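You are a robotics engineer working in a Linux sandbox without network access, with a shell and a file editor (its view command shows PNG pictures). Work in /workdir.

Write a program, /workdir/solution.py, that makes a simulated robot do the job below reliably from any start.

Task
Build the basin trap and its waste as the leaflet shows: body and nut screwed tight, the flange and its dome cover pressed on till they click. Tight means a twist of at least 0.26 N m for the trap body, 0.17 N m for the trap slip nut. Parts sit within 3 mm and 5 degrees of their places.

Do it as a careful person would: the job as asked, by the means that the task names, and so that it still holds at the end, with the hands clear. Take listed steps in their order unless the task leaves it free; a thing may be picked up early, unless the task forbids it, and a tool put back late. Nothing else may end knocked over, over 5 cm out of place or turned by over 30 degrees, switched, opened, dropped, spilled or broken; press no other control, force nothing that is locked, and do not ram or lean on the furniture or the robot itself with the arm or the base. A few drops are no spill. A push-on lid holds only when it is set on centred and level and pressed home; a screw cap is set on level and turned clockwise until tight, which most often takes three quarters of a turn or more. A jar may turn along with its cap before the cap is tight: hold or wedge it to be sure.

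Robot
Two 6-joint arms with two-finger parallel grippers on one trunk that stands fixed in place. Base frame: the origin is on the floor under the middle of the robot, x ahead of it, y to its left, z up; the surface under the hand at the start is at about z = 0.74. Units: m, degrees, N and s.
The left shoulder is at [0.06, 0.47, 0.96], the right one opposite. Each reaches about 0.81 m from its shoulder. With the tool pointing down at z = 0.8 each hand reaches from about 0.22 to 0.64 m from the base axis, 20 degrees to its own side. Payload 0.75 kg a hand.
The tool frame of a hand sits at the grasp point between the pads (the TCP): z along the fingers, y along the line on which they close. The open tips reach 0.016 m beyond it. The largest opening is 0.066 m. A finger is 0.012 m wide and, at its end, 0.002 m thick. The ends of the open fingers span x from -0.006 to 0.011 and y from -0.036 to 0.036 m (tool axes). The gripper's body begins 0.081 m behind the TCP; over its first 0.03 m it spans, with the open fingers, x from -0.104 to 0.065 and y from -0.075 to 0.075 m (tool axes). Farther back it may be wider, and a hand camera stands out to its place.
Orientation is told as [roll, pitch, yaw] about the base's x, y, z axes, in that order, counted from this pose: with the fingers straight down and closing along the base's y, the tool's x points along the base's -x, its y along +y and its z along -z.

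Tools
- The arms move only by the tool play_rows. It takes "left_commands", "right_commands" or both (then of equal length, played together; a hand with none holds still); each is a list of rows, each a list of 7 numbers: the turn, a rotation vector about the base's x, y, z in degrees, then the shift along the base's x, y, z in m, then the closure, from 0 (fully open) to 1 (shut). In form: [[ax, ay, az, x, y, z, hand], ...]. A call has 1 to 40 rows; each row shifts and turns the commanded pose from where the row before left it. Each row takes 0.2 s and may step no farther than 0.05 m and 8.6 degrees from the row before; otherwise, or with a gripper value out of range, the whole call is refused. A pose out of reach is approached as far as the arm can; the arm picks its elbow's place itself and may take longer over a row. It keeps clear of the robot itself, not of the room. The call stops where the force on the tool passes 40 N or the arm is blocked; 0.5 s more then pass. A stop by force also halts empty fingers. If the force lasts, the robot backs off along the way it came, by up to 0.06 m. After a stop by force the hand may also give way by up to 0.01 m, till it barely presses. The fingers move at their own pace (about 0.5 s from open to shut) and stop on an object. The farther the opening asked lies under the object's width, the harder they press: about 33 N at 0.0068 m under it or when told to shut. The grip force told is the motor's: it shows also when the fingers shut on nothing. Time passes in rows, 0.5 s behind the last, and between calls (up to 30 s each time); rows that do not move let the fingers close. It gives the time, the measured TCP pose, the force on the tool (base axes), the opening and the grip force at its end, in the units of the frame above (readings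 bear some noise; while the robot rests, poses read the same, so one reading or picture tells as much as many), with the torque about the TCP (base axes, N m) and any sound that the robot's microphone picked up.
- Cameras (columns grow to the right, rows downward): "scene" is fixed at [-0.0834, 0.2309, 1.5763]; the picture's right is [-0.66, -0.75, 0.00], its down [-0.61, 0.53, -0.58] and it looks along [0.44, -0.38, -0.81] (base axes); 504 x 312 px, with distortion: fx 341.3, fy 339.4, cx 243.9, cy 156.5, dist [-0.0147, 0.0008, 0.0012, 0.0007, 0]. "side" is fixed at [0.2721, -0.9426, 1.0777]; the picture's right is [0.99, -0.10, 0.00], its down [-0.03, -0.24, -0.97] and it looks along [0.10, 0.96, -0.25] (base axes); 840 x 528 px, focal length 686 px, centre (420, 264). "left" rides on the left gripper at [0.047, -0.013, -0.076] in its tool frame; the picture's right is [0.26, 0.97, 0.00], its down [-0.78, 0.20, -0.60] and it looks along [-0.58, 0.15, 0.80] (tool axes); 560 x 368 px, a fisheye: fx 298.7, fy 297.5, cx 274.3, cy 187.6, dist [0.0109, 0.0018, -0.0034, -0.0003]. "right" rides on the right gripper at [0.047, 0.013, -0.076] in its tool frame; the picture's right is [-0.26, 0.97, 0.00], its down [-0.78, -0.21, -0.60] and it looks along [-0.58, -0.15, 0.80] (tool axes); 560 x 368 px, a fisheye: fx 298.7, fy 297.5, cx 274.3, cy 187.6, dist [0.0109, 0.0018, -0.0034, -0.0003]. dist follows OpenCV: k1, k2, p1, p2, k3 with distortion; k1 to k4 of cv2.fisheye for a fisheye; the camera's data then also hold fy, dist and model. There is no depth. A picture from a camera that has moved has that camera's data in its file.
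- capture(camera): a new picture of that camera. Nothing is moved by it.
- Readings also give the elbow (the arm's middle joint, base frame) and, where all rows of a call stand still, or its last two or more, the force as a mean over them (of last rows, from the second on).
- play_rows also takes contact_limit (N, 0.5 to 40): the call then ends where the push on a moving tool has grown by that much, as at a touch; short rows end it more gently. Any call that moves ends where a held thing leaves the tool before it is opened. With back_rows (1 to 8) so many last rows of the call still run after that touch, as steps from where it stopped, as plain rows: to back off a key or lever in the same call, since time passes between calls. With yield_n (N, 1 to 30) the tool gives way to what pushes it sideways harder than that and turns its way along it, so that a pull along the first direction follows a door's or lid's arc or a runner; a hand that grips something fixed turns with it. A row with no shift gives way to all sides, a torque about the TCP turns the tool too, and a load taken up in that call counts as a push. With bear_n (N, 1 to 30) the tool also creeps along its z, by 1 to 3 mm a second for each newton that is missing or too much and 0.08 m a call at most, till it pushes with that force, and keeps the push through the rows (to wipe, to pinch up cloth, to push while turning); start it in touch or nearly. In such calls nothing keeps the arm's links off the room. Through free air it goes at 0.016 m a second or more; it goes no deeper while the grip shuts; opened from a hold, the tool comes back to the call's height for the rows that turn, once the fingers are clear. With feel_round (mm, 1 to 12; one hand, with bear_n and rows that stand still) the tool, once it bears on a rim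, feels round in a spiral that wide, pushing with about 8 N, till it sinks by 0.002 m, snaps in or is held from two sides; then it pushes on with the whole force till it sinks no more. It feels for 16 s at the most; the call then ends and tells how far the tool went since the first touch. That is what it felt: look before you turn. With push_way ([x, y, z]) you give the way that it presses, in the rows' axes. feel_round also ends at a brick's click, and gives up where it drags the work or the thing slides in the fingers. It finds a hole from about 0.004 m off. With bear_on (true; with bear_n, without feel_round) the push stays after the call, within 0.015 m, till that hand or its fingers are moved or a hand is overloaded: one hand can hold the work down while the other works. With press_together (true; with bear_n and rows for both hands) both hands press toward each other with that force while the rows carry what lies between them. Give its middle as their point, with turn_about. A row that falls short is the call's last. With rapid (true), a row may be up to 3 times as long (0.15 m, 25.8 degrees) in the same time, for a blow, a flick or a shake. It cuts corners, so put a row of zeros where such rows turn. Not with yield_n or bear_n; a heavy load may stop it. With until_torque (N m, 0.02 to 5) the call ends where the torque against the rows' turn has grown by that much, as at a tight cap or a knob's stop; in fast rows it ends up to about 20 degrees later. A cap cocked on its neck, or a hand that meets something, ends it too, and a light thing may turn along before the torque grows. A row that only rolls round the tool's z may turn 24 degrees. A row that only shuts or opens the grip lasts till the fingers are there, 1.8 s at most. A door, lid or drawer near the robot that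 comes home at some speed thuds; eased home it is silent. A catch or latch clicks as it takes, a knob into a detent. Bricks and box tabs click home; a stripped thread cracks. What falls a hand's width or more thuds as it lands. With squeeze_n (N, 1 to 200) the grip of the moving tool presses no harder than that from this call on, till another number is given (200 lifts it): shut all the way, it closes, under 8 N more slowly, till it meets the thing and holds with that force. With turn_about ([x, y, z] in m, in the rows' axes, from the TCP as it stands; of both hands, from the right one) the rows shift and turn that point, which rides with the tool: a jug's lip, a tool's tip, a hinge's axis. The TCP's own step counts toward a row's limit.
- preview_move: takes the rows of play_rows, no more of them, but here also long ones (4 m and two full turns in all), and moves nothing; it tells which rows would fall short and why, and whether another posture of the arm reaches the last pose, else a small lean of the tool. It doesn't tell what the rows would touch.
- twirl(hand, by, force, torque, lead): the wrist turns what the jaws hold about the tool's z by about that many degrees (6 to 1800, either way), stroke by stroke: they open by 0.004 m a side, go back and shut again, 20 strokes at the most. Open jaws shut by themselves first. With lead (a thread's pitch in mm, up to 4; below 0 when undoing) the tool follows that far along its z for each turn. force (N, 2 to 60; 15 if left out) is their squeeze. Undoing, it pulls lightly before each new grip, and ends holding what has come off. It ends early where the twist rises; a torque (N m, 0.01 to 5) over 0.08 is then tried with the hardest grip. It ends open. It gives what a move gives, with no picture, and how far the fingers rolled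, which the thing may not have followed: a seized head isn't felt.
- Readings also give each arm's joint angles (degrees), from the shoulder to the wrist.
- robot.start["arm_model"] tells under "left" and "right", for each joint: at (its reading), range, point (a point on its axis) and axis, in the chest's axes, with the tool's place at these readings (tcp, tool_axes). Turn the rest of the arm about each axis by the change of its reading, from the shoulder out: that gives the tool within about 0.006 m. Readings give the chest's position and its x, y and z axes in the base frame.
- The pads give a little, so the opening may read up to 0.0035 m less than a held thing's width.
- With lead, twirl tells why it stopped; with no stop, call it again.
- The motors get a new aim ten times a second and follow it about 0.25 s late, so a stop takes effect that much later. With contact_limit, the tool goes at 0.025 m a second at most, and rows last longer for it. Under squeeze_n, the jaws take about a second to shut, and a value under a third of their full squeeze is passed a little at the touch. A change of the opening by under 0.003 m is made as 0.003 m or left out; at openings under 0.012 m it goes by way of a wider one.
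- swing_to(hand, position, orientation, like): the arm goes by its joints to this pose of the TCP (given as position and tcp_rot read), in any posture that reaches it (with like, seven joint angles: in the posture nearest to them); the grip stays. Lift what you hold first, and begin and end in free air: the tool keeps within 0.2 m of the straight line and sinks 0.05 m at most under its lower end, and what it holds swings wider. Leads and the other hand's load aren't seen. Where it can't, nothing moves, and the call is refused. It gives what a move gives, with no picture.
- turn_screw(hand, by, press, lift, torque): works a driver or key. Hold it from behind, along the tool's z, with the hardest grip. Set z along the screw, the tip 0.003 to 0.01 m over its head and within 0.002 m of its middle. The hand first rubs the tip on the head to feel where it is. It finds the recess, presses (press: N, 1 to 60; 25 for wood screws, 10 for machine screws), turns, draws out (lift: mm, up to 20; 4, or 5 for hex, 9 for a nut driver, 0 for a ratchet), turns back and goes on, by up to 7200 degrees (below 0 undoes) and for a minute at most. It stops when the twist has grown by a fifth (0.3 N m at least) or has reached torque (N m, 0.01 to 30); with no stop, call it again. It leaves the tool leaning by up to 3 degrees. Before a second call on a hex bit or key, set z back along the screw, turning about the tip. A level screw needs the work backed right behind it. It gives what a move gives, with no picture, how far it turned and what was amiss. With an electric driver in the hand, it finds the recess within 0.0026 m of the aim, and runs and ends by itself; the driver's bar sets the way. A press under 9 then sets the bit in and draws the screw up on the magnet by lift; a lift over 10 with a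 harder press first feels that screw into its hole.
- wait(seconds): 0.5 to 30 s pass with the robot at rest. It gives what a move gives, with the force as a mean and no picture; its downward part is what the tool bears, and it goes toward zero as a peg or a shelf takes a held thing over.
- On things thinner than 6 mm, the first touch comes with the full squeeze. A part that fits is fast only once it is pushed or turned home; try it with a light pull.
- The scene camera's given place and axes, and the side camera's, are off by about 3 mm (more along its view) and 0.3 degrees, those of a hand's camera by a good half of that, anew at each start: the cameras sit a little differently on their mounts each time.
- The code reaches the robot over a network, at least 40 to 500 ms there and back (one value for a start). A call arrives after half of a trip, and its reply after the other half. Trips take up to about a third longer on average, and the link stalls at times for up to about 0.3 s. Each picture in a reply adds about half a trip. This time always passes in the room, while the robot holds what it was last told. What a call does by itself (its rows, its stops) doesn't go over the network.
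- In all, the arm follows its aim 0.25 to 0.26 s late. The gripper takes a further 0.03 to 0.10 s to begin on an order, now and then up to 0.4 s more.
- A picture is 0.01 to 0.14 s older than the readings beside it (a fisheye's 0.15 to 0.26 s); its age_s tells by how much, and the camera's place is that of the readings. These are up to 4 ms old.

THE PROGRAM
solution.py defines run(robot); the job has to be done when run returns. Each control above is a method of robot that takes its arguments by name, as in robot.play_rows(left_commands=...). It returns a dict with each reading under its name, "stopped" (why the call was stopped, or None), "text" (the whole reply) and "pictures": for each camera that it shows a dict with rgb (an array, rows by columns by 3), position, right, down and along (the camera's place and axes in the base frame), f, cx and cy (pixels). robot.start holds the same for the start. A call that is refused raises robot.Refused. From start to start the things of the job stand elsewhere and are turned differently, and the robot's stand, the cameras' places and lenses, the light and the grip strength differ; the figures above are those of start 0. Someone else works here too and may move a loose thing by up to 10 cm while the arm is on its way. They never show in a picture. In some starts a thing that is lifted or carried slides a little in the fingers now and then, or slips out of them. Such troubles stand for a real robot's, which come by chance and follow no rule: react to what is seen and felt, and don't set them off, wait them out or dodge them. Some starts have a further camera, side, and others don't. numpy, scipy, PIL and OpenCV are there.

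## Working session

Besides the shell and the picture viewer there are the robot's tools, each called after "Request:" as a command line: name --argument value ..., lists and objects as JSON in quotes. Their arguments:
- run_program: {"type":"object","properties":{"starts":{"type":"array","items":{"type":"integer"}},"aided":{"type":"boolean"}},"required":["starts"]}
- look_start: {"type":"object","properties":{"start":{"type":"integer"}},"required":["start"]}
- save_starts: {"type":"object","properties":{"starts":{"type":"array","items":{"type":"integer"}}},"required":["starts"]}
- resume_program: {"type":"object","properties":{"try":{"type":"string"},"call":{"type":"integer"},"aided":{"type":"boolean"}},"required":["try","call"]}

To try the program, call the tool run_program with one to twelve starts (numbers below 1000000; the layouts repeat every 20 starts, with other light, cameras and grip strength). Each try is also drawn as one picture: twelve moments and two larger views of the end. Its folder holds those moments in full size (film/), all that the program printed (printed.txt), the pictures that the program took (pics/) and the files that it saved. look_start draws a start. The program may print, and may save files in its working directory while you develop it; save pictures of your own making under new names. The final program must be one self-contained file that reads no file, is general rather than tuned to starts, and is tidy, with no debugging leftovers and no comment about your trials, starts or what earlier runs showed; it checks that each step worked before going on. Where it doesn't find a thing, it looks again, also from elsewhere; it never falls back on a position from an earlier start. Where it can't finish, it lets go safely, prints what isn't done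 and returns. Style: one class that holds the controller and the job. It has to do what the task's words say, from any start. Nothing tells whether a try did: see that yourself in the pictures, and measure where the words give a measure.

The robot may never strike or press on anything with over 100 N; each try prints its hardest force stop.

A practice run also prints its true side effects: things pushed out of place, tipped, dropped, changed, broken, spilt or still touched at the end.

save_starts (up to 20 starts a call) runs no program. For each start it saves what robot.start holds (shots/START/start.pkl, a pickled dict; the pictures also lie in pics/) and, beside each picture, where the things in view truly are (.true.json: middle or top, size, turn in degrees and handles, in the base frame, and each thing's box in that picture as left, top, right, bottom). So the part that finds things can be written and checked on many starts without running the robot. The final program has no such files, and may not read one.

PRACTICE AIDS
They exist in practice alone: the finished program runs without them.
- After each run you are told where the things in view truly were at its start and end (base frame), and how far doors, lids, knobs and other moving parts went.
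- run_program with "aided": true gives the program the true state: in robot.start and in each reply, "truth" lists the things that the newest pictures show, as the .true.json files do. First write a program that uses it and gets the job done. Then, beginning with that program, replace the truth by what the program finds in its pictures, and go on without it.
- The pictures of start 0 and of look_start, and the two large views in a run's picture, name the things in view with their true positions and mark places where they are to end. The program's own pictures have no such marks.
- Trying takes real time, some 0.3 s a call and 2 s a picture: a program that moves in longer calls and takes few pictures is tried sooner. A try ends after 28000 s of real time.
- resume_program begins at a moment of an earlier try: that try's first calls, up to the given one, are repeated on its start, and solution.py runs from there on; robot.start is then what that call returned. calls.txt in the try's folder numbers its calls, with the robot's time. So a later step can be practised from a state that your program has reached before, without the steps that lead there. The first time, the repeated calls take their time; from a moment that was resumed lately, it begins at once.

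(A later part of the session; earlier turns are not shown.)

```bash
cd /workdir && cat src/q_job.py src/z_run.py && cat exp/job.py
```

```text
    # -------------------------------------------------------------- the job

    def in_the_way(self, site):
        """The loose parts that lie too near a site; the seal is gone before the stack grows."""
        return [part for part in self.parts_but(*self.stack) if part.name != "bowl" and
                distance_to(site + np.outer([0.005, 0.04], Z), [part]).min() < (0.04 if part.name == "seal" else 0.075)]

    def choose_site(self):
        """The spot of the board where one hand can work upright, the other can help, and little is in the way."""
        bowl = self.parts["bowl"]
        spots = self.board_spots(0.04)
        if bowl.pose[2, 2] > 0.999 and beyond_board(bowl.pose[:3, 3]) < -0.035:
            spots = np.vstack([spots, bowl.pose[:3, 3] * [1, 1, 0]])
        spots = spots[(distance_to(spots + Z * 0.003, self.fixtures) > 0.04) & (self.off_platform(spots) > 0.05)]
        near, far = self.reaches(spots)
        costs = 1500 * np.maximum(near - 0.52, 0) + 1000 * np.maximum(far - 0.56, 0) + 30 * far
        costs += 6 * (np.linalg.norm(spots - bowl.pose[:3, 3], axis=1) > 0.002)
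        costs += [7 * len(self.in_the_way(spot)) for spot in spots]
        return spots[costs.argmin()]

    def clear_site(self):
        for _ in range(8):
            for part in self.in_the_way(self.site)[:1]:
                self.restage(part)
        if self.in_the_way(self.site):
            raise Setback("the site could not be cleared")

    def place_bowl(self, bowl):
        self.site = self.choose_site()
        self.clear_site()
        if np.linalg.norm(bowl.pose[:3, 3] - self.site) > 0.004:
            places = [(0, place) for place in all_round(self.site)]
            self.set_down(self.fetch(bowl, places, 0.02), places)
        if bowl.pose[2, 2] < 0.999:
            raise Setback("the bowl does not stand level")
        self.stack = [bowl]

    def sight(self, arm):
        """See with both hands how the held part lies against the one that it goes onto."""
        part, base = arm.held, self.parts[RECIPES[self.step].onto]
        shots = [self.look(arm), self.look(self.other(arm))]
        self.check_hold(arm, shots[0])
        self.square_up()
        if self.find_stack(shots) < 0.03:
            raise Setback("the stack is not where it was")
        lean = {"pipe": 2 * ("nut" not in self.done), "basket": 1}.get(base.name, 0)
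        freedom = play_of(base, [1, 1, 0.3], [lean, lean, 0], centre=base.pose[:3, 3])
        others = self.parts_but(part, base)
        seek(base, shots, [part, *others], freedom, 12)
        polish([(part, self.hold_freedom(arm, 0.5)), (base, freedom)], shots, others, MM)
        arm.hold = inverse(shots[0].tool) @ part.pose

    def mount(self, part):
        """Fetch a part and lower it into or over the stack; return the arm, which still holds it."""
        how, wound = part.how, part.name == "body"
        hover = max(how.meets, self.stack_top())
        rise = hover + 0.014 - how.freed
        arm = self.fetch(part, [(0, place) for place in all_round(self.on_axis(how.freed))], rise, wound)
        self.offered = part.name
        self.bring(arm, [(0, place) for place in all_round(self.on_axis(how.freed))], rise, wound)
        self.watch(arm, hover)
        self.sight(arm)
        for miss in [0 * Z, 0 * Z, *circle(6) * 0.6 * MM, *circle(6) * 1.2 * MM]:
            self.settle(arm, self.tool_for(arm, self.on_axis(hover + 0.005)), MM, 2)
            self.sight(arm)
            self.settle(arm, self.tool_for(arm, self.on_axis(how.meets + 0.004) + miss), 1.2 * MM, 3)
            self.dip(arm, carry(arm.hold, Z * (hover - how.meets)), self.on_axis(hover) + miss,
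                     min(how.meets - how.freed, 0.004))
            self.lower(arm, self.tool_for(arm, self.on_axis(how.freed) + miss), 9)
            self.sight(arm)
            height = part.pose[2, 3]
            aside = np.linalg.norm(part.pose[:3, 3] - self.on_axis(height))
            leeway = 7 if height < how.meets - 0.004 else 1.2 if part.name == "seal" else 2
            if height < max(how.freed + 0.002, how.meets - 0.006) and aside < leeway * MM:
                return arm
        raise Setback("the %s would not go on" % part.name)

    def push_home(self, part, across=None):
        """Push a part down the stack with both fingertips, till it clicks or gives no more; return the arm."""
        how, gap = part.how, PUSH_GAP[part.name]
        self.park_both()

        def touching(axes):
            return np.array([PAD_MIDDLE + 0.006 * np.clip(-axes[2, 0] / 0.15, -1, 1) * (gap > 0), 0, TIP])

        def tips_at(height, axes):
            return pose(self.on_axis(height) - axes @ touching(axes), axes)

        top = self.stack_top()
        start = top + 0.005
        tools = [(0.5 * abs(slant) + (0 if across is None else 30 * abs(slanted(around, 0)[:, 1] @ across)),
                  tips_at(start, slanted(around, slant)))
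                 for around in range(0, 360, 15) for slant in (-20, -10, 0, 10, 20)]
        push = min(filter(None, (self.easiest(arm, tools, gap, but=self.stack) for arm in self.arms)),
                   key=lambda option: option.cost, default=None)
        if push is None:
            raise Setback("no hand can press on the %s" % part.name)
        arm, axes = push.arm, push.tool[:3, :3]
        self.travel(arm, push.near[1])
        self.find_stack([self.look(arm)])
        self.set_grip(arm, gap)
        self.settle(arm, tips_at(start, axes), 1.2 * MM, 3)
        self.dip(arm, touching(axes), self.on_axis(top), 0.002)
        most, past = (36, 0.005) if part.name in CLICKING else (30 if part.name == "seal" else 15, 0.5 * MM)
        self.lower(arm, tips_at(how.seat + part.height - past, axes), most, lambda: part.name in self.clicked)
        self.ease(arm)
        self.draw_back(arm, start - carry(self.tool(arm), touching(axes))[2] + 0.02)
        self.set_grip(arm, FULL_GAP)
        return arm

    def seat(self, part, arm):
        """Push a part that is on the stack till it is home, turning the hand from one push to the next."""
        across = None
        for pushes in range(5):
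            if part.name in self.clicked:
                return
            leeway = (-np.inf, 0, 1, 1.5, 1.8)[pushes] if part.name in CLICKING else (1.8, 1.8, 4, 4.5, 4.5)[pushes]
            if self.inspect(arm, part) < leeway * MM:
                return
            arm = self.push_home(part, across)
            across = self.tool(arm)[:3, 1]
        raise Setback("the %s would not go home" % part.name)

    def take_hold(self, part):
        """Grip a threaded part from straight above, with the wrist wound back; return the arm."""
        gap, foot = part.how.width + 0.012, self.stack[0].pose[:3, 3]
        arm = min(self.arms, key=lambda arm: np.linalg.norm(foot - self.shoulder(arm)))
        self.park(self.other(arm))

        def grip_at(axes):
            return pose(self.stack[0].pose[:3, 3] * [1, 1, 0] + Z * part.pose[2, 3], axes) @ grasp(part, 0)

        take = self.easiest(arm, [(0, shifted(grip_at(turn(Z * yaw)), Z * 0.005)) for yaw in range(0, 360, 10)],
                            gap, wound=True)
        if take is None:
            raise Setback("no hand can turn the %s" % part.name)
        self.set_grip(arm, gap)
        self.travel(arm, take.near[0])
        shot = self.look(arm)
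        self.find_stack([shot], 2)
        freedom = play_of(part, [0.5, 0.5, 2], [1, 1, 0])
        seek(part, [shot], self.parts_but(part), freedom, 12)
        polish([(part, freedom)], [shot], self.parts_but(part))
        self.settle(arm, grip_at(take.tool[:3, :3] @ FINGERS_DOWN), 0.6 * MM, 4)
        self.close_on(arm, part)
        return arm

    def follow_thread(self, part, turned_by):
        """Note that a part has been screwed on by an angle."""
        foot = self.stack[0].pose[:3, 3]
        part.pose = turned(part.pose, turn(-Z * turned_by), foot)
        part.pose[2, 3] = max(part.pose[2, 3] - PITCH * turned_by / 360, foot[2] + part.how.seat)

    def stroke(self, arm, part):
        """Turn a gripped part clockwise as far as the wrist goes. While the thread runs freely,
        pressing down keeps the bowl from turning along."""
        axis, start, done = self.stack[0].pose[:3, 3], self.tool(arm), 0
        start = turned(start, turn_onto(start[:3, 2], -Z), carry(start, Z * TIP))
        while wrist_room(arm) > 10:
            step, sunk, path = min(45, wrist_room(arm)), self.tool(arm)[2, 3] - start[2, 3], [arm.q]
            for angle_on in np.linspace(0, step, int(step / 8) + 2)[1:]:
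                goal = turned(start, turn(-Z * (done + angle_on)), axis)
                path.append(self.joints(arm, shifted(goal, Z * (sunk - PITCH * angle_on / 360)), path[-1]))
                if path[-1] is None:
                    raise Setback("the hand cannot follow the %s round" % part.name)
            self.steer(arm, path[1:], False, -Z * 18)
            self.follow_thread(part, step)
            done += step

    def lift_stack(self, arm, height):
        """Raise the stack, which a hand grips by a threaded part, to that height over the board."""
        self.lifter, before = arm, self.tool(arm)
        self.go(arm, shifted(before, Z * (height - self.stack[0].pose[2, 3])), free=False)
        move_along(self.stack, shifted(self.stack[0].pose, (self.tool(arm) - before)[:3, 3]))

    def stand_stack(self):
        """Lower the lifted stack till the board bears it."""
        arm, self.lifter, place = self.lifter, None, self.stack[0].pose
        standing = shifted(self.tool(arm), -Z * place[2, 3])
        move_along(self.stack, pose(carry(standing, Z * 0.01) * [1, 1, 0], place[:3, :3]))
        self.settle(arm, shifted(standing, Z * 0.01), MM, 3)
        self.lower(arm, shifted(standing, -Z * 3 * MM), 9)

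    def brace(self, arm):
        """Lift the stack till the other hand has room to hold the bowl from the side, and hold it."""
        helper, bowl = self.other(arm), self.stack[0]

        def grip_at(held):
            return shifted(pose(bowl.pose[:3, 3]) @ held, -Z * 0.009)

        for height in (0.055, 0.08, 0.11):
            self.lift_stack(arm, height)
            take = self.easiest(helper, [(0, grip_at(grasp(bowl, around, slant))) for around in range(0, 360, 10)
                                         for slant in (-90, -80, -70)], FULL_GAP)
            if take and (height > 0.1 or take.crowding < 8 and self.route(helper, take.near[1])):
                break
        else:
            raise Setback("no hand can hold the bowl")
        held = inverse(grip_at(np.eye(4))) @ take.tool
        self.set_grip(helper, FULL_GAP)
        self.travel(helper, take.near[1])
        if self.find_stack([self.look(helper)], 4) < 0.02:
            raise Setback("the lifted stack is not where it should be")
        self.settle(helper, backed(grip_at(held), 0.025), MM, 2)
        if self.settle(helper, grip_at(held), 0.7 * MM, 4) > 2.5 * MM:
            raise Setback("the fingers would not go round the bowl")
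        self.close_on(helper, bowl)

    def twist(self, arm, readings):
        """The twist (N m) with which a hand turns clockwise, as the mean of some readings."""
        twists = [self.reply[arm.name + "_torque"][2]]
        while len(twists) < readings:
            self.play(arm, [arm.aim])
            twists.append(self.reply[arm.name + "_torque"][2])
        return np.mean(twists)

    def wind(self, arm, part):
        """Turn a gripped part by the wrist alone, in steps that shrink as the twist grows, since the
        thread may end hard; tell whether it came tight. The wrist's own friction adds to the readings."""
        twist, enough = 0, TIGHT[part.name] + 0.15
        while wrist_room(arm) > 3:
            step = np.clip((enough - twist) / 0.15 + 0.4, 0.7, 2)
            self.play(arm, [arm.aim + np.eye(6)[5] * MIRROR[arm.name] * step])
            self.follow_thread(part, step)
            twist = self.twist(arm, 1)
            if twist > enough and self.twist(arm, 4) > enough - 0.02:
                return True
        return False

    def tighten(self, arm, part):
        """Turn a gripped part while the other hand holds the bowl; tell whether it came tight."""
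        self.brace(arm)
        tight = self.wind(arm, part)
        self.ease(arm)
        self.let_go(self.other(arm), FULL_GAP, 0.05)
        self.park(self.other(arm))
        self.stand_stack()
        return tight

    def screw(self, part, arm=None):
        """Screw a part down till it is tight, beginning with the arm that holds it, if one does."""
        for grips_made in range(9):
            arm = arm or self.take_hold(part)
            self.park(self.other(arm))
            arm.held, tight = None, False
            if part.pose[2, 3] - part.how.seat > (2 if grips_made < 6 else 4) * MM:
                self.stroke(arm, part)
            else:
                tight = self.tighten(arm, part)
            self.let_go(arm, part.how.width + 0.012, 0.04 if tight else 0.006)
            if tight:
                shots = [self.look(arm), *self.watch(arm, part.pose[2, 3] + part.height)]
                self.search_stack(shots, 2, 0.008)
                if self.height_over_seat(part, shots) > 3 * MM:
                    raise Setback("the %s is stiff, but not home" % part.name)
                return
            arm = None
        raise Setback("the %s would not come tight" % part.name)

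    def build_in(self, name):
        """Do one step of the leaflet, from however far it has got."""
        if name not in self.parts:
            raise Setback("the %s is not to be seen" % name)
        part, arm = self.parts[name], self.arms[1]
        if name == "bowl":
            return self.place_bowl(part)
        self.site = self.stack[0].pose[:3, 3] * [1, 1, 0]
        if part is not self.stack[-1]:
            arm = self.mount(part)
            self.stack.append(part)
            if name == "body":
                return self.screw(part, arm)
            self.let_go(arm, opening_for(part))
            self.set_grip(arm, FULL_GAP)
        if name in TIGHT:
            self.inspect(arm, part)
            self.screw(part)
        else:
            self.seat(part, arm)
        return None

    def put_back(self, arm):
        """Take a held part back to where it was picked up."""
        self.steer(arm, self.way_up(arm, arm.q, 0.02) or [arm.q])
        self.travel(arm, arm.over_source)
        self.settle(arm, shifted(arm.source, Z * 0.012), MM, 2)
        self.offered = None
        self.lower(arm, arm.source, 3)

    def free_hand(self, arm):
        """Put down what a hand holds, or let it go where it is already on the stack; then draw back."""
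        part = arm.held
        if arm is self.lifter:
            self.stand_stack()
        elif part and arm.gap < 0.25 * part.how.width:
            del self.parts[part.name]
        elif part and not (self.stack and distance_to(part.pose[None, :3, 3], self.stack)[0] < -4 * MM):
            self.put_back(arm)
        arm.held = None
        if np.abs(arm.q - HOME).max() > 3:
            self.ease(arm)
            self.set_grip(arm, min(arm.gap + 0.009, FULL_GAP))
            self.draw_back(arm, 0.04)
        self.set_grip(arm, FULL_GAP)
        self.park(arm)

    def free_hands(self):
        """Empty both hands and send them home, first the one that only looks on."""
        for arm in sorted(self.arms, key=lambda arm: (bool(arm.held) or arm is self.lifter, -self.clearance(arm, arm.q))):
            self.free_hand(arm)

    def work(self):
        """Find the things and do the steps that are left."""
        if self.leaflet is None:
            shots = self.survey()
            self.leaflet = find_leaflet(shots)
            self.take_stock(shots)
        else:
            self.free_hands()
            self.take_stock()
        self.carry_on()

    def carry_on(self):
        for self.step in RECIPES:
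            if self.step not in self.done:
                self.build_in(self.step)
                self.done.append(self.step)
                self.square_up()
        self.park_both()

    def build(self):
        """Do the job, starting afresh from a look round after each setback, refused call or failed fit."""
        for _ in range(12):
            try:
                return self.work()
            except Exception as setback:
                print("Setback:", setback)
        with suppress(Exception):
            self.free_hands()
        print("Not done:", ", ".join(name for name in RECIPES if name not in self.done))
        return None


def run(robot):
    TrapBuilder(robot).build()
# traced full job
def fmt(v): return np.round(np.asarray(v) * 1e3, 1).tolist()
def where(p): return '%s at %s tilt %.1f' % (p.name, fmt(p.pose[:3, 3]), angle(p.pose[:3, 2], Z))
def truth_of(n):
    t = TRUTH.get(n)
    return ' | true mid %s tilt %s z %s' % (np.round(true_at(n) * 1e3).tolist(), t['tilt'], np.round((np.array(t['foot_top_z']) - .748) * 1e3).tolist()) if t and 'board' in TRUTH else ''
_is_seen = is_seen
def is_seen(part, shots, others):
    r = _is_seen(part, shots, others); is_seen.last = (round(float(agreement(part, shots, others)), 3), bool(r)); return r
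class T_(TrapBuilder):
    tag = ''
    def say(s, *a): print('[%d %.0fs]' % (s.robot.n, s.reply['time']), *a)
    def mark(s):
        sync()
        for sh in SHOTS[-2:]:
            if s.robot.n - sh['n'] < 3: sh['drawn'] = {n: p.pose.copy() for n, p in s.parts.items()}
    def snap(s, arm):
        sh = TrapBuilder.snap(s, arm); keep(sh, str(s.step), s.robot.png); sh.slim.update(n=s.robot.n, drawn={n: p.pose.copy() for n, p in s.parts.items()}); return sh
    def survey(s):
        r = TrapBuilder.survey(s); sync(); return r
    def take_stock(s, *a):
        TrapBuilder.take_stock(s, *a)
        for p in s.parts.values(): s.say('stock', where(p), truth_of(p.name))
        s.stock_call = s.robot.n
    def find_loose_parts(s, shots):
        s.quiet = True; r = TrapBuilder.find_loose_parts(s, shots); s.quiet = False; s.say('doubts', fmt(r), 'found', len(s.parts)); return r
    def build_in(s, name):
        s.tries = getattr(s, 'tries', 0) + 1; checkpoint(s, '%02d_%s' % (s.tries, name)); s.say('=== STEP', name); TrapBuilder.build_in(s, name)
    def choose_site(s):
        r = TrapBuilder.choose_site(s); s.say('site', fmt(r), 'reach', s.reaches(r[None]).ravel(), 'in way', [p.name for p in s.in_the_way(r)]); return r
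    def plan(s, part, places, *a):
        t = time.process_time(); r = TrapBuilder.plan(s, part, places, *a)
        s.say('plan', part.name, len(places), 'places ->', r and (r.arm.name, 'slant %.0f' % angle(r.grasp[:3, 2], -Z), 'lean %.0f' % angle(r.tool[:3, 2], -Z), 'cost %.0f' % r.cost, r.near[0].round().tolist()), 'cpu %.1f' % (time.process_time() - t)); return r
    def refit(s, part, shots, shift):
        T = part.pose; r = TrapBuilder.refit(s, part, shots, shift); s.mark()
        if not getattr(s, 'quiet', 0): s.say('refit', where(part), 'moved', fmt(step_between(T, part.pose)[:3]), is_seen.last, truth_of(part.name))
        return r
    def close_on(s, arm, part):
        try: TrapBuilder.close_on(s, arm, part)
        finally: s.say('closed gap', fmt(arm.gap))
    def check_hold(s, arm, shot):
        H = arm.hold; TrapBuilder.check_hold(s, arm, shot); s.mark(); d = step_between(H, arm.hold)
        s.say('hold', arm.held.name, 'change', fmt(d[:3]), d[3:].round(1), 'agree %.2f' % agreement(arm.held, [shot], []), 'gap', fmt(arm.gap))
    def bring(s, arm, *a):
        r = TrapBuilder.bring(s, arm, *a); s.say('brought to', fmt(r[:3, 3]), 'q', arm.q.round()); return r
    def find_stack(s, shots, *a):
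        T = s.stack[0].pose; r = TrapBuilder.find_stack(s, shots, *a); s.mark(); s.stack_note = 'stack moved %s agree %.2f' % (fmt((s.stack[0].pose - T)[:2, 3]), r); return r
    def sight(s, arm):
        TrapBuilder.sight(s, arm); s.mark(); p = arm.held; b = s.parts[RECIPES[s.step].onto]
        s.say('sight: off axis', fmt(p.pose[:2, 3] - s.on_axis(p.pose[2, 3])[:2]), 'z', fmt(p.pose[2, 3]), 'tilt', np.degrees(p.pose[:2, 2]).round(1), 'base tilt', np.degrees(b.pose[:2, 2]).round(1), s.stack_note)
    def settle(s, arm, goal, within=.0005, tries=5):
        n = s.robot.n; r = TrapBuilder.settle(s, arm, goal, within, tries)
        if within < .0008: s.say('  settled', fmt(step_between(goal, s.tool(arm))[:3]), 'in', s.robot.n - n)
        return r
    def lower(s, arm, goal, most, *a):
        n = s.robot.n; s.pushed = 0
        try: TrapBuilder.lower(s, arm, goal, most, *a)
        finally: s.say('  lowered: left', fmt(step_between(goal, s.tool(arm))[:3]), 'in', s.robot.n - n, 'push', s.pushed, 'F', s.reply[arm.name + '_ft_force'])
    def steer(s, arm, path, free=True, push=np.zeros(3)):
        s.pushed = -push[2]; TrapBuilder.steer(s, arm, path, free, push)
        if hasattr(s, 'turning'): s.turning.append('%d:%.2f/%.1f/z%.1f' % (-push[2], s.reply[arm.name + '_torque'][2], abs(arm.aim[5] - arm.q[5]), s.tool(arm)[2, 3] * 1e3))
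    def stroke(s, arm, part):
        s.turning = []; q = arm.q[5]
        try: return TrapBuilder.stroke(s, arm, part)
        finally: s.say('stroke', arm.name, 'q5 %.0f..%.0f' % (q, arm.q[5]), ' '.join(s.turning)); del s.turning
    def take_hold(s, part):
        checkpoint(s, 'hold%d' % s.robot.n); r = TrapBuilder.take_hold(s, part); s.mark(); s.say('regrip', where(part), s.stack_note, truth_of(part.name)); return r
    def lift_stack(s, arm, h):
        TrapBuilder.lift_stack(s, arm, h); s.say('lifted', where(s.stack[0]), 'gap', fmt(arm.gap))
    def brace(s, arm):
        TrapBuilder.brace(s, arm); h = s.other(arm); s.say('braced', h.name, h.q.round(), 'lean %.0f' % angle(s.tool(h)[:3, 2], -Z), s.stack_note, truth_of('bowl'), 'F', s.reply[arm.name + '_ft_force'], s.reply[h.name + '_ft_force'])
    def twist(s, arm, n):
        r = TrapBuilder.twist(s, arm, n); s.twists.append('%.0f:%.2f/%.1f%s' % (arm.q[5], r, abs(arm.aim[5] - arm.q[5]), '*' * (n > 1))); return r
    def tighten(s, arm, part):
        s.twists = []
        try: return TrapBuilder.tighten(s, arm, part)
        finally: s.say('tighten', arm.name, len(s.twists), 'run %.2f' % np.median([float(t.split(':')[1].split('/')[0]) for t in s.twists] or [0]), ' '.join(s.twists[-24:]))
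    def inspect(s, arm, part):
        try: r = TrapBuilder.inspect(s, arm, part)
        finally: s.mark(); s.say('inspect', where(part), is_seen.last, s.stack_note, truth_of(part.name))
        s.say('  proud', fmt(r)); return r
    def view(s, arm, *w):
        r = TrapBuilder.view(s, arm, *w)
        if not r: s.say('no viewpoint', arm.name, fmt(w[0]))
        return r
    def dip(s, arm, point, target, depth):
        n = s.robot.n; TrapBuilder.dip(s, arm, point, target, depth); s.say('  dipped in', s.robot.n - n, 'off', fmt(carry(s.tool(arm), point) - target), 'F', s.reply[arm.name + '_ft_force'])
    def route(s, arm, goal, detours=0):
        r = TrapBuilder.route(s, arm, goal, detours)
        if detours: s.say('DETOUR', arm.name, r is not None, arm.q.round(), goal.round())
        return r
    def swing(s, arm, q):
        a = arm.q; TrapBuilder.swing(s, arm, q)
        if s.leaflet is not None and (np.abs(q - HOME).max() > 0 or np.abs(a - q).max() > 2 or np.abs(arm.q - q).max() > 2): s.say('swing', arm.name, a.round(), q.round(), 'off', (arm.q - q).round(1))
    def work(s):
        s.setbacks = getattr(s, 'setbacks', -1) + 1
        if s.setbacks > MAX_SETBACKS: raise KeyboardInterrupt('too many setbacks')
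        try:
            if s.resumed: s.resumed = False; return s.carry_on()
            s.from_work = 1; checkpoint(s, 'work%d' % s.setbacks); s.from_work = 0; return TrapBuilder.work(s)
        except Exception as e:
            if not isinstance(e, Setback): print('ERROR', traceback.format_exc()[-1500:])
            s.say('SETBACK', e, [f.name for f in traceback.extract_tb(e.__traceback__) if f.name not in ('steer', 'play')][-7:]); raise
MAX_SETBACKS = 6
def experiment(robot):
    b = builder(robot, T_); b.setbacks = -1; b.resumed = CHECKPOINT is not None and not getattr(b, 'from_work', 0); b.build(); b.say('finished', b.done)
    print(' ' * 2000); b.say('finished', len(b.done), 'setbacks', b.setbacks)
```

Request:
run_program --starts '[68,70,71,73,76,77,78,79]' --aided true

```text
start 68: the program ran to its end; ended at 1979 s after 992 calls; force stops 0; side effects: none; picture: runs/042_start68/film.png
truly, at the start (base frame, m): trap bowl middle [0.311, 0.003, 0.773], turned 151.0 degrees; large trap seal middle [0.319, 0.095, 0.757], turned -90.0 degrees; trap inlet pipe middle [0.474, 0.271, 0.792], turned 159.0 degrees; trap cone washer middle [0.384, 0.185, 0.758], turned -90.0 degrees; trap slip ring middle [0.304, 0.185, 0.756], turned -90.0 degrees; hair catcher basket middle [0.53, 0.241, 0.762], turned -37.0 degrees; trap body middle [0.497, -0.046, 0.775], turned -50.0 degrees; trap slip nut middle [0.251, -0.13, 0.76], turned -180.0 degrees; basin waste flange middle [0.467, -0.304, 0.771], turned 171.0 degrees; waste dome cover middle [0.329, -0.292, 0.755], turned 175.0 degrees; teal work board middle [0.394, -0.04, 0.753], turned -90.0 degrees; basin trap leaflet middle [0.709, 0.017, 0.873], turned -88.0 degrees
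truly, at the end (base frame, m): trap bowl middle [0.279, -0.006, 0.773], turned -16.0 degrees; large trap seal middle [0.278, -0.005, 0.786], turned 28.0 degrees; trap inlet pipe middle [0.279, -0.006, 0.866], turned -47.0 degrees; trap cone washer middle [0.279, -0.006, 0.873], turned 63.0 degrees; trap slip ring middle [0.279, -0.006, 0.878], turned 66.0 degrees; hair catcher basket middle [0.279, -0.006, 0.944], turned 146.0 degrees; trap body middle [0.266, -0.006, 0.829], turned -179.0 degrees; trap slip nut middle [0.279, -0.006, 0.872], turned 8.0 degrees; basin waste flange middle [0.279, -0.006, 0.926], turned -157.0 degrees; waste dome cover middle [0.279, -0.006, 0.962], turned -169.0 degrees
] tilt 1.6 (0.217, True) stack moved [0.1, 0.6] agree 0.16  | true mid [-115.0, 34.0, 216.0] tilt 0 z [208.0, 223.0]
[967 1917s]   proud 3.0
[980 1953s]   dipped in 3 off [0.4, 0.1, -0.3] F [0.5, -3.3, 1.7]
   [987] SOUND ['heard: snap']
[987 1967s]   lowered: left [0.8, 0.5, 6.1] in 7 push 18.0 F [0.4, -1.5, 18.2]
[992 1979s] finished ['bowl', 'seal', 'body', 'pipe', 'washer', 'ring', 'nut', 'flange', 'basket', 'dome']
                                                                                                                                                                                                                                                                                                                                                                                                                                                                                                                                                                                                                                                                                                                                                                                                                                                                                                                                                                                                                                                                                                                                                                                                                                                                                                            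                                                                                                                                                                                                                                                                                                                                                                                                                                                                                                                                                                                                                                                                                                                                                                    
[992 1979s] finished 10 setbacks 0
cpu 138.6 MB 443 calls 993 pictures 165

start 70: the program ran to its end; ended at 1835 s after 1018 calls; force stops 0; side effects: none; picture: runs/042_start70/film.png
truly, at the start (base frame, m): trap bowl middle [0.301, -0.035, 0.773], turned -128.0 degrees; large trap seal middle [0.319, 0.096, 0.757], turned -90.0 degrees; trap inlet pipe middle [0.476, 0.275, 0.792], turned 108.0 degrees; trap cone washer middle [0.384, 0.185, 0.758], turned -90.0 degrees; trap slip ring middle [0.304, 0.185, 0.756], turned -90.0 degrees; hair catcher basket middle [0.456, 0.108, 0.767], turned 2.0 degrees; trap body middle [0.495, 0.01, 0.774], turned -138.0 degrees; trap slip nut middle [0.319, -0.133, 0.76], turned -26.0 degrees; basin waste flange middle [0.439, -0.213, 0.771], turned 153.0 degrees; waste dome cover middle [0.332, -0.357, 0.747], turned 117.0 degrees; teal work board middle [0.394, -0.04, 0.753], turned -90.0 degrees; basin trap leaflet middle [0.679, -0.075, 0.873], turned -88.0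 degrees
truly, at the end (base frame, m): trap bowl middle [0.282, 0.013, 0.773], turned -137.0 degrees; large trap seal middle [0.282, 0.013, 0.786], turned -173.0 degrees; trap inlet pipe middle [0.282, 0.013, 0.866], turned 64.0 degrees; trap cone washer middle [0.282, 0.013, 0.873], turned -140.0 degrees; trap slip ring middle [0.282, 0.013, 0.878], turned -139.0 degrees; hair catcher basket middle [0.282, 0.013, 0.944], turned 14.0 degrees; trap body middle [0.273, 0.022, 0.829], turned 136.0 degrees; trap slip nut middle [0.282, 0.013, 0.872], turned -21.0 degrees; basin waste flange middle [0.282, 0.013, 0.926], turned -178.0 degrees; waste dome cover middle [0.282, 0.013, 0.962], turned 54.0 degrees
[1009] SOUND ['heard: snap']
[1009 1817s]   lowered: left [-0.1, -1.5, 0.5] in 5 push 9.0 F [-0.6, 0.1, 3.0]
[1011 1817s] hold dome change [0.2, -0.0, -0.3] [ 0.1  0.8 -0. ] agree 0.21 gap 50.5
[1011 1817s] sight: off axis [0.4, -1.9] z 209.1 tilt [0.2 0.1] base tilt [ 0. -0.] stack moved [-0.1, -0.9] agree 0.15
[1018 1835s] finished ['bowl', 'seal', 'body', 'pipe', 'washer', 'ring', 'nut', 'flange', 'basket', 'dome']
                                                                                                                                                                                                                                                                                                                                                                                                                                                                                                                                                                                                                                                                                                                                                                                                                                                                                                                                                                                                                                                                                                                                                                                                                                                                                                           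                                                                                                                                                                                                                                                                                                                                                                                                                                                                                                                                                                                                                                                                                                                                                                     
[1018 1835s] finished 10 setbacks 0
cpu 132.4 MB 444 calls 1019 pictures 161

start 71: the program ran to its end; ended at 1893 s after 975 calls; force stops 0; side effects: none; picture: runs/042_start71/film.png
truly, at the start (base frame, m): trap bowl middle [0.323, 0.027, 0.773], turned 65.0 degrees; large trap seal middle [0.369, 0.146, 0.757], turned -90.0 degrees; trap inlet pipe middle [0.513, 0.114, 0.8], turned 15.0 degrees; trap cone washer middle [0.434, 0.235, 0.758], turned -90.0 degrees; trap slip ring middle [0.354, 0.235, 0.756], turned -90.0 degrees; hair catcher basket middle [0.568, 0.309, 0.759], turned -89.0 degrees; trap body middle [0.539, -0.019, 0.774], turned -121.0 degrees; trap slip nut middle [0.414, 0.048, 0.76], turned 36.0 degrees; basin waste flange middle [0.351, -0.214, 0.771], turned 70.0 degrees; waste dome cover middle [0.463, -0.298, 0.747], turned -80.0 degrees; teal work board middle [0.444, 0.01, 0.753], turned -90.0 degrees
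truly, at the end (base frame, m): trap bowl middle [0.331, -0.03, 0.773], turned -14.0 degrees; large trap seal middle [0.33, -0.03, 0.786], turned 146.0 degrees; trap inlet pipe middle [0.331, -0.031, 0.866], turned -88.0 degrees; trap cone washer middle [0.331, -0.031, 0.873], turned 147.0 degrees; trap slip ring middle [0.331, -0.031, 0.878], turned 122.0 degrees; hair catcher basket middle [0.331, -0.031, 0.944], turned -133.0 degrees; trap body middle [0.319, -0.024, 0.829], turned 151.0 degrees; trap slip nut middle [0.331, -0.03, 0.872], turned -25.0 degrees; basin waste flange middle [0.331, -0.031, 0.926], turned 152.0 degrees; waste dome cover middle [0.331, -0.031, 0.962], turned -109.0 degrees
ilt 2.8 (0.216, True) stack moved [-1.0, 0.6] agree 0.08  | true mid [-113.0, -41.0, 215.0] tilt 0 z [208.0, 223.0]
[952 1840s]   proud 3.7
[966 1874s]   dipped in 4 off [0.0, -0.2, -1.1] F [-1.9, -3.3, -2.2]
   [970] SOUND ['heard: snap']
[970 1882s]   lowered: left [0.5, 0.6, 5.5] in 4 push 9.0 F [3.6, 3.9, 12.1]
[975 1893s] finished ['bowl', 'seal', 'body', 'pipe', 'washer', 'ring', 'nut', 'flange', 'basket', 'dome']
                                                                                                                                                                                                                                                                                                                                                                                                                                                                                                                                                                                                                                                                                                                                                                                                                                                                                                                                                                                                                                                                                                                                                                                                                                                                                                            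                                                                                                                                                                                                                                                                                                                                                                                                                                                                                                                                                                                                                                                                                                                                                                    
[975 1893s] finished 10 setbacks 0
cpu 130.6 MB 444 calls 976 pictures 168

start 73: the program ran to its end; ended at 2237 s after 1169 calls; force stops 0; side effects: none; picture: runs/042_start73/film.png
truly, at the start (base frame, m): trap bowl middle [0.453, -0.082, 0.773], turned -129.0 degrees; large trap seal middle [0.369, 0.184, 0.757], turned -90.0 degrees; trap inlet pipe middle [0.543, 0.1, 0.8], turned -42.0 degrees; trap cone washer middle [0.434, 0.285, 0.758], turned -90.0 degrees; trap slip ring middle [0.354, 0.285, 0.756], turned -90.0 degrees; hair catcher basket middle [0.548, 0.373, 0.759], turned 128.0 degrees; trap body middle [0.539, -0.088, 0.789], turned -90.0 degrees; trap slip nut middle [0.353, 0.109, 0.76], turned 79.0 degrees; basin waste flange middle [0.364, -0.26, 0.763], turned -115.0 degrees; waste dome cover middle [0.343, -0.143, 0.755], turned -143.0 degrees; teal work board middle [0.444, 0.06, 0.753], turned -90.0 degrees
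truly, at the end (base frame, m): trap bowl middle [0.323, -0.029, 0.773], turned -152.0 degrees; large trap seal middle [0.323, -0.029, 0.786], turned 158.0 degrees; trap inlet pipe middle [0.323, -0.028, 0.866], turned -109.0 degrees; trap cone washer middle [0.323, -0.028, 0.873], turned -163.0 degrees; trap slip ring middle [0.323, -0.028, 0.878], turned 139.0 degrees; hair catcher basket middle [0.324, -0.027, 0.944], turned 53.0 degrees; trap body middle [0.332, -0.018, 0.829], turned 50.0 degrees; trap slip nut middle [0.323, -0.029, 0.872], turned 45.0 degrees; basin waste flange middle [0.323, -0.028, 0.926], turned -97.0 degrees; waste dome cover middle [0.324, -0.027, 0.962], turned -80.0 degrees
 (0.212, True) stack moved [0.3, -0.4] agree 0.15  | true mid [-120.0, -87.0, 216.0] tilt 0 z [208.0, 223.0]
[1146 2176s]   proud 2.3
[1159 2215s]   dipped in 4 off [0.3, 0.2, -1.3] F [3.7, 6.6, 6.1]
   [1164] SOUND ['heard: snap']
[1164 2226s]   lowered: left [-0.1, -0.6, 4.7] in 5 push 12.0 F [-2.1, -4.1, 7.9]
[1169 2237s] finished ['bowl', 'seal', 'body', 'pipe', 'washer', 'ring', 'nut', 'flange', 'basket', 'dome']
                                                                                                                                                                                                                                                                                                                                                                                                                                                                                                                                                                                                                                                                                                                                                                                                                                                                                                                                                                                                                                                                                                                                                                                                                                                                                                            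                                                                                                                                                                                                                                                                                                                                                                                                                                                                                                                                                                                                                                                                                                                                                                    
[1169 2237s] finished 10 setbacks 0
cpu 136.8 MB 444 calls 1170 pictures 184

start 76: the program ran to its end; ended at 2874 s after 1568 calls; force stops 0; side effects: none; picture: runs/042_start76/film.png
truly, at the start (base frame, m): trap bowl middle [0.415, 0.041, 0.773], turned -122.0 degrees; large trap seal middle [0.399, 0.183, 0.757], turned -90.0 degrees; trap inlet pipe middle [0.554, 0.14, 0.8], turned -84.0 degrees; trap cone washer middle [0.464, 0.283, 0.758], turned -90.0 degrees; trap slip ring middle [0.384, 0.284, 0.756], turned -90.0 degrees; hair catcher basket middle [0.604, 0.013, 0.767], turned 180.0 degrees; trap body middle [0.567, -0.09, 0.789], turned -90.0 degrees; trap slip nut middle [0.384, -0.044, 0.76], turned 74.0 degrees; basin waste flange middle [0.596, -0.201, 0.771], turned -11.0 degrees; waste dome cover middle [0.492, -0.299, 0.747], turned -169.0 degrees; teal work board middle [0.473, 0.058, 0.753], turned -90.0 degrees
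truly, at the end (base frame, m): trap bowl middle [0.359, -0.039, 0.773], turned -118.0 degrees; large trap seal middle [0.359, -0.039, 0.786], turned 148.0 degrees; trap inlet pipe middle [0.555, 0.139, 0.8], turned -84.0 degrees; trap cone washer middle [0.465, 0.283, 0.758], turned -90.0 degrees; trap slip ring middle [0.385, 0.284, 0.756], turned -90.0 degrees; hair catcher basket middle [0.604, 0.012, 0.767], turned 180.0 degrees; trap body middle [0.355, 0.097, 0.789], turned -74.0 degrees; trap slip nut middle [0.361, -0.168, 0.76], turned 59.0 degrees; basin waste flange middle [0.597, -0.202, 0.771], turned -11.0 degrees; waste dome cover middle [0.492, -0.299, 0.747], turned -169.0 degrees; teal work board middle [0.473, 0.058, 0.753], turned -90.0 degrees; basin trap leaflet middle [0.762, 0.012, 0.873], turned -90.0 degrees
done)
                                                                                                                    ~~~~~~~^^
  File "solution.py", line 2000, in build
    return self.work()
           ~~~~~~~~~^^
  File "solution.py", line 2299, in work
    if s.setbacks > MAX_SETBACKS: raise KeyboardInterrupt('too many setbacks')
                                  ^^^^^^^^^^^^^^^^^^^^^^^^^^^^^^^^^^^^^^^^^^^^
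KeyboardInterrupt: too many setbacks

                                                                                                                                                                                                                                                                                                                                                                                                                                                                                                                                                                                                                                                                                                                                                                                                                                                                                                                                                                                                                                                                                                                                                                                                                                                                                                                                                                                                                                                                                                                                                                                                                                                                                                                                                                                                                                                                                                                                                                            
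                  ^^^^^^^^^^^^^^^^^^^^^^^^^^^^^^^^^^^^^^^^^^^^
KeyboardInterrupt: too many setbacks

cpu 288.4 MB 453 calls 1569 pictures 331

start 77: the program ran to its end; ended at 2126 s after 953 calls; force stops 0; side effects: none; picture: runs/042_start77/film.png
truly, at the start (base frame, m): trap bowl middle [0.313, -0.017, 0.773], turned 70.0 degrees; large trap seal middle [0.369, 0.145, 0.757], turned -90.0 degrees; trap inlet pipe middle [0.57, 0.336, 0.792], turned -9.0 degrees; trap cone washer middle [0.434, 0.235, 0.758], turned -90.0 degrees; trap slip ring middle [0.354, 0.235, 0.756], turned -90.0 degrees; hair catcher basket middle [0.542, 0.272, 0.767], turned -45.0 degrees; trap body middle [0.562, 0.028, 0.774], turned -24.0 degrees; trap slip nut middle [0.381, -0.101, 0.76], turned -54.0 degrees; basin waste flange middle [0.443, -0.245, 0.771], turned 47.0 degrees; waste dome cover middle [0.332, -0.299, 0.747], turned 168.0 degrees; teal work board middle [0.444, 0.01, 0.753], turned -90.0 degrees
truly, at the end (base frame, m): trap bowl middle [0.338, 0.022, 0.773], turned -2.0 degrees; large trap seal middle [0.338, 0.023, 0.786], turned 138.0 degrees; trap inlet pipe middle [0.338, 0.022, 0.866], turned 132.0 degrees; trap cone washer middle [0.338, 0.023, 0.873], turned 46.0 degrees; trap slip ring middle [0.338, 0.023, 0.878], turned 63.0 degrees; hair catcher basket middle [0.338, 0.022, 0.944], turned -82.0 degrees; trap body middle [0.338, 0.035, 0.829], turned 87.0 degrees; trap slip nut middle [0.338, 0.022, 0.872], turned 129.0 degrees; basin waste flange middle [0.338, 0.022, 0.926], turned 42.0 degrees; waste dome cover middle [0.338, 0.022, 0.962], turned -16.0 degrees
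tilt 3.3 (0.202, True) stack moved [-0.8, -0.2] agree 0.13  | true mid [-106.0, 12.0, 216.0] tilt 0 z [208.0, 223.0]
[926 2061s]   proud 4.1
[944 2105s]   dipped in 11 off [1.8, 1.7, -0.3] F [-3.7, 5.6, -3.3]
   [948] SOUND ['heard: snap']
[948 2114s]   lowered: left [2.7, 1.6, 6.5] in 4 push 9.0 F [0.0, -0.2, 8.7]
[953 2126s] finished ['bowl', 'seal', 'body', 'pipe', 'washer', 'ring', 'nut', 'flange', 'basket', 'dome']
                                                                                                                                                                                                                                                                                                                                                                                                                                                                                                                                                                                                                                                                                                                                                                                                                                                                                                                                                                                                                                                                                                                                                                                                                                                                                                                                                                                                                                                                                                                                                                                                                                                                                                                                                                                                                                                                                                                                                                                                                                                        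                        
[953 2126s] finished 10 setbacks 0
cpu 133.1 MB 444 calls 954 pictures 168

start 78: the program ran to its end; ended at 1943 s after 1005 calls; force stops 0; side effects: none; picture: runs/042_start78/film.png
truly, at the start (base frame, m): trap bowl middle [0.324, 0.071, 0.773], turned -172.0 degrees; large trap seal middle [0.319, 0.185, 0.757], turned -90.0 degrees; trap inlet pipe middle [0.528, -0.033, 0.8], turned -80.0 degrees; trap cone washer middle [0.384, 0.285, 0.758], turned -90.0 degrees; trap slip ring middle [0.304, 0.285, 0.756], turned -90.0 degrees; hair catcher basket middle [0.551, 0.399, 0.759], turned -90.0 degrees; trap body middle [0.502, 0.061, 0.774], turned 32.0 degrees; trap slip nut middle [0.285, -0.09, 0.76], turned -15.0 degrees; basin waste flange middle [0.522, -0.188, 0.771], turned -158.0 degrees; waste dome cover middle [0.433, -0.239, 0.747], turned 111.0 degrees; teal work board middle [0.394, 0.06, 0.753], turned -90.0 degrees; basin trap leaflet middle [0.699, -0.051, 0.873], turned -96.0 degrees
truly, at the end (base frame, m): trap bowl middle [0.283, 0.027, 0.773], turned 174.0 degrees; large trap seal middle [0.283, 0.026, 0.786], turned 176.0 degrees; trap inlet pipe middle [0.283, 0.026, 0.866], turned -86.0 degrees; trap cone washer middle [0.283, 0.027, 0.873], turned -149.0 degrees; trap slip ring middle [0.283, 0.026, 0.878], turned -144.0 degrees; hair catcher basket middle [0.283, 0.026, 0.944], turned -151.0 degrees; trap body middle [0.288, 0.014, 0.829], turned -68.0 degrees; trap slip nut middle [0.283, 0.027, 0.872], turned -14.0 degrees; basin waste flange middle [0.283, 0.026, 0.926], turned -128.0 degrees; waste dome cover middle [0.283, 0.026, 0.962], turned 120.0 degrees
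truly, parts that move: heated towel rail switch slides from 0 (shut) to 13 (open) mm: 0 at the start, 0 to 0 on the way, 0 at the end
lt 1.3 (0.185, True) stack moved [0.0, 0.3] agree 0.14  | true mid [-111.0, -34.0, 216.0] tilt 0 z [208.0, 223.0]
[982 1885s]   proud 3.2
[995 1921s]   dipped in 5 off [-0.6, 0.5, 0.4] F [1.5, -2.1, 0.4]
   [1000] SOUND ['heard: snap']
[1000 1932s]   lowered: left [-0.6, 0.4, 5.2] in 5 push 9.0 F [0.1, 0.0, 5.7]
[1005 1943s] finished ['bowl', 'seal', 'body', 'pipe', 'washer', 'ring', 'nut', 'flange', 'basket', 'dome']
                                                                                                                                                                                                                                                                                                                                                                                                                                                                                                                                                                                                                                                                                                                                                                                                                                                                                                                                                                                                                                                                                                                                                                                                                                                                                                                                                                                                                                                                                                                                                                                                                                                                                                                                                                                                                                                                                                                   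                                                                                                                                                             
[1005 1943s] finished 10 setbacks 1
cpu 145.6 MB 445 calls 1006 pictures 174

start 79: the program ran to its end; ended at 2439 s after 1170 calls; force stops 0; side effects: none; picture: runs/042_start79/film.png
truly, at the start (base frame, m): trap bowl middle [0.318, 0.135, 0.773], turned -134.0 degrees; large trap seal middle [0.365, 0.252, 0.757], turned -88.0 degrees; trap inlet pipe middle [0.495, 0.276, 0.8], turned 127.0 degrees; trap cone washer middle [0.428, 0.344, 0.758], turned -88.0 degrees; trap slip ring middle [0.348, 0.341, 0.756], turned -88.0 degrees; hair catcher basket middle [0.579, 0.366, 0.767], turned 95.0 degrees; trap body middle [0.57, 0.144, 0.774], turned 73.0 degrees; trap slip nut middle [0.359, 0.039, 0.76], turned -172.0 degrees; basin waste flange middle [0.446, -0.136, 0.771], turned 117.0 degrees; waste dome cover middle [0.331, -0.126, 0.755], turned -45.0 degrees; teal work board middle [0.445, 0.119, 0.753], turned -88.0 degrees
truly, at the end (base frame, m): trap bowl middle [0.33, 0.037, 0.773], turned -156.0 degrees; large trap seal middle [0.33, 0.037, 0.786], turned 179.0 degrees; trap inlet pipe middle [0.33, 0.037, 0.866], turned 83.0 degrees; trap cone washer middle [0.33, 0.037, 0.873], turned -131.0 degrees; trap slip ring middle [0.329, 0.037, 0.878], turned -129.0 degrees; hair catcher basket middle [0.33, 0.037, 0.944], turned 94.0 degrees; trap body middle [0.319, 0.029, 0.829], turned -147.0 degrees; trap slip nut middle [0.33, 0.037, 0.872], turned 180.0 degrees; basin waste flange middle [0.33, 0.037, 0.926], turned 134.0 degrees; waste dome cover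 middle [0.33, 0.037, 0.962], turned 9.0 degrees
0.191, True) stack moved [0.7, -0.1] agree 0.13  | true mid [-118.0, -78.0, 216.0] tilt 0 z [208.0, 223.0]
[1149 2380s]   proud 3.1
[1158 2412s]   dipped in 1 off [-1.0, 0.1, 1.8] F [0.2, -1.1, -0.8]
   [1165] SOUND ['heard: snap']
[1165 2427s]   lowered: left [-0.5, -0.0, 5.2] in 7 push 15.0 F [3.6, -3.9, 15.8]
[1170 2439s] finished ['bowl', 'seal', 'body', 'pipe', 'washer', 'ring', 'nut', 'flange', 'basket', 'dome']
                                                                                                                                                                                                                                                                                                                                                                                                                                                                                                                                                                                                                                                                                                                                                                                                                                                                                                                                                                                                                                                                                                                                                                                                                                                                                                                                                                                                                                                                                                                                                                                                                                                                                                                                                                                                                                                                                                                                                                                                         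                                                                       
[1170 2439s] finished 10 setbacks 1
cpu 170.1 MB 444 calls 1171 pictures 204
```

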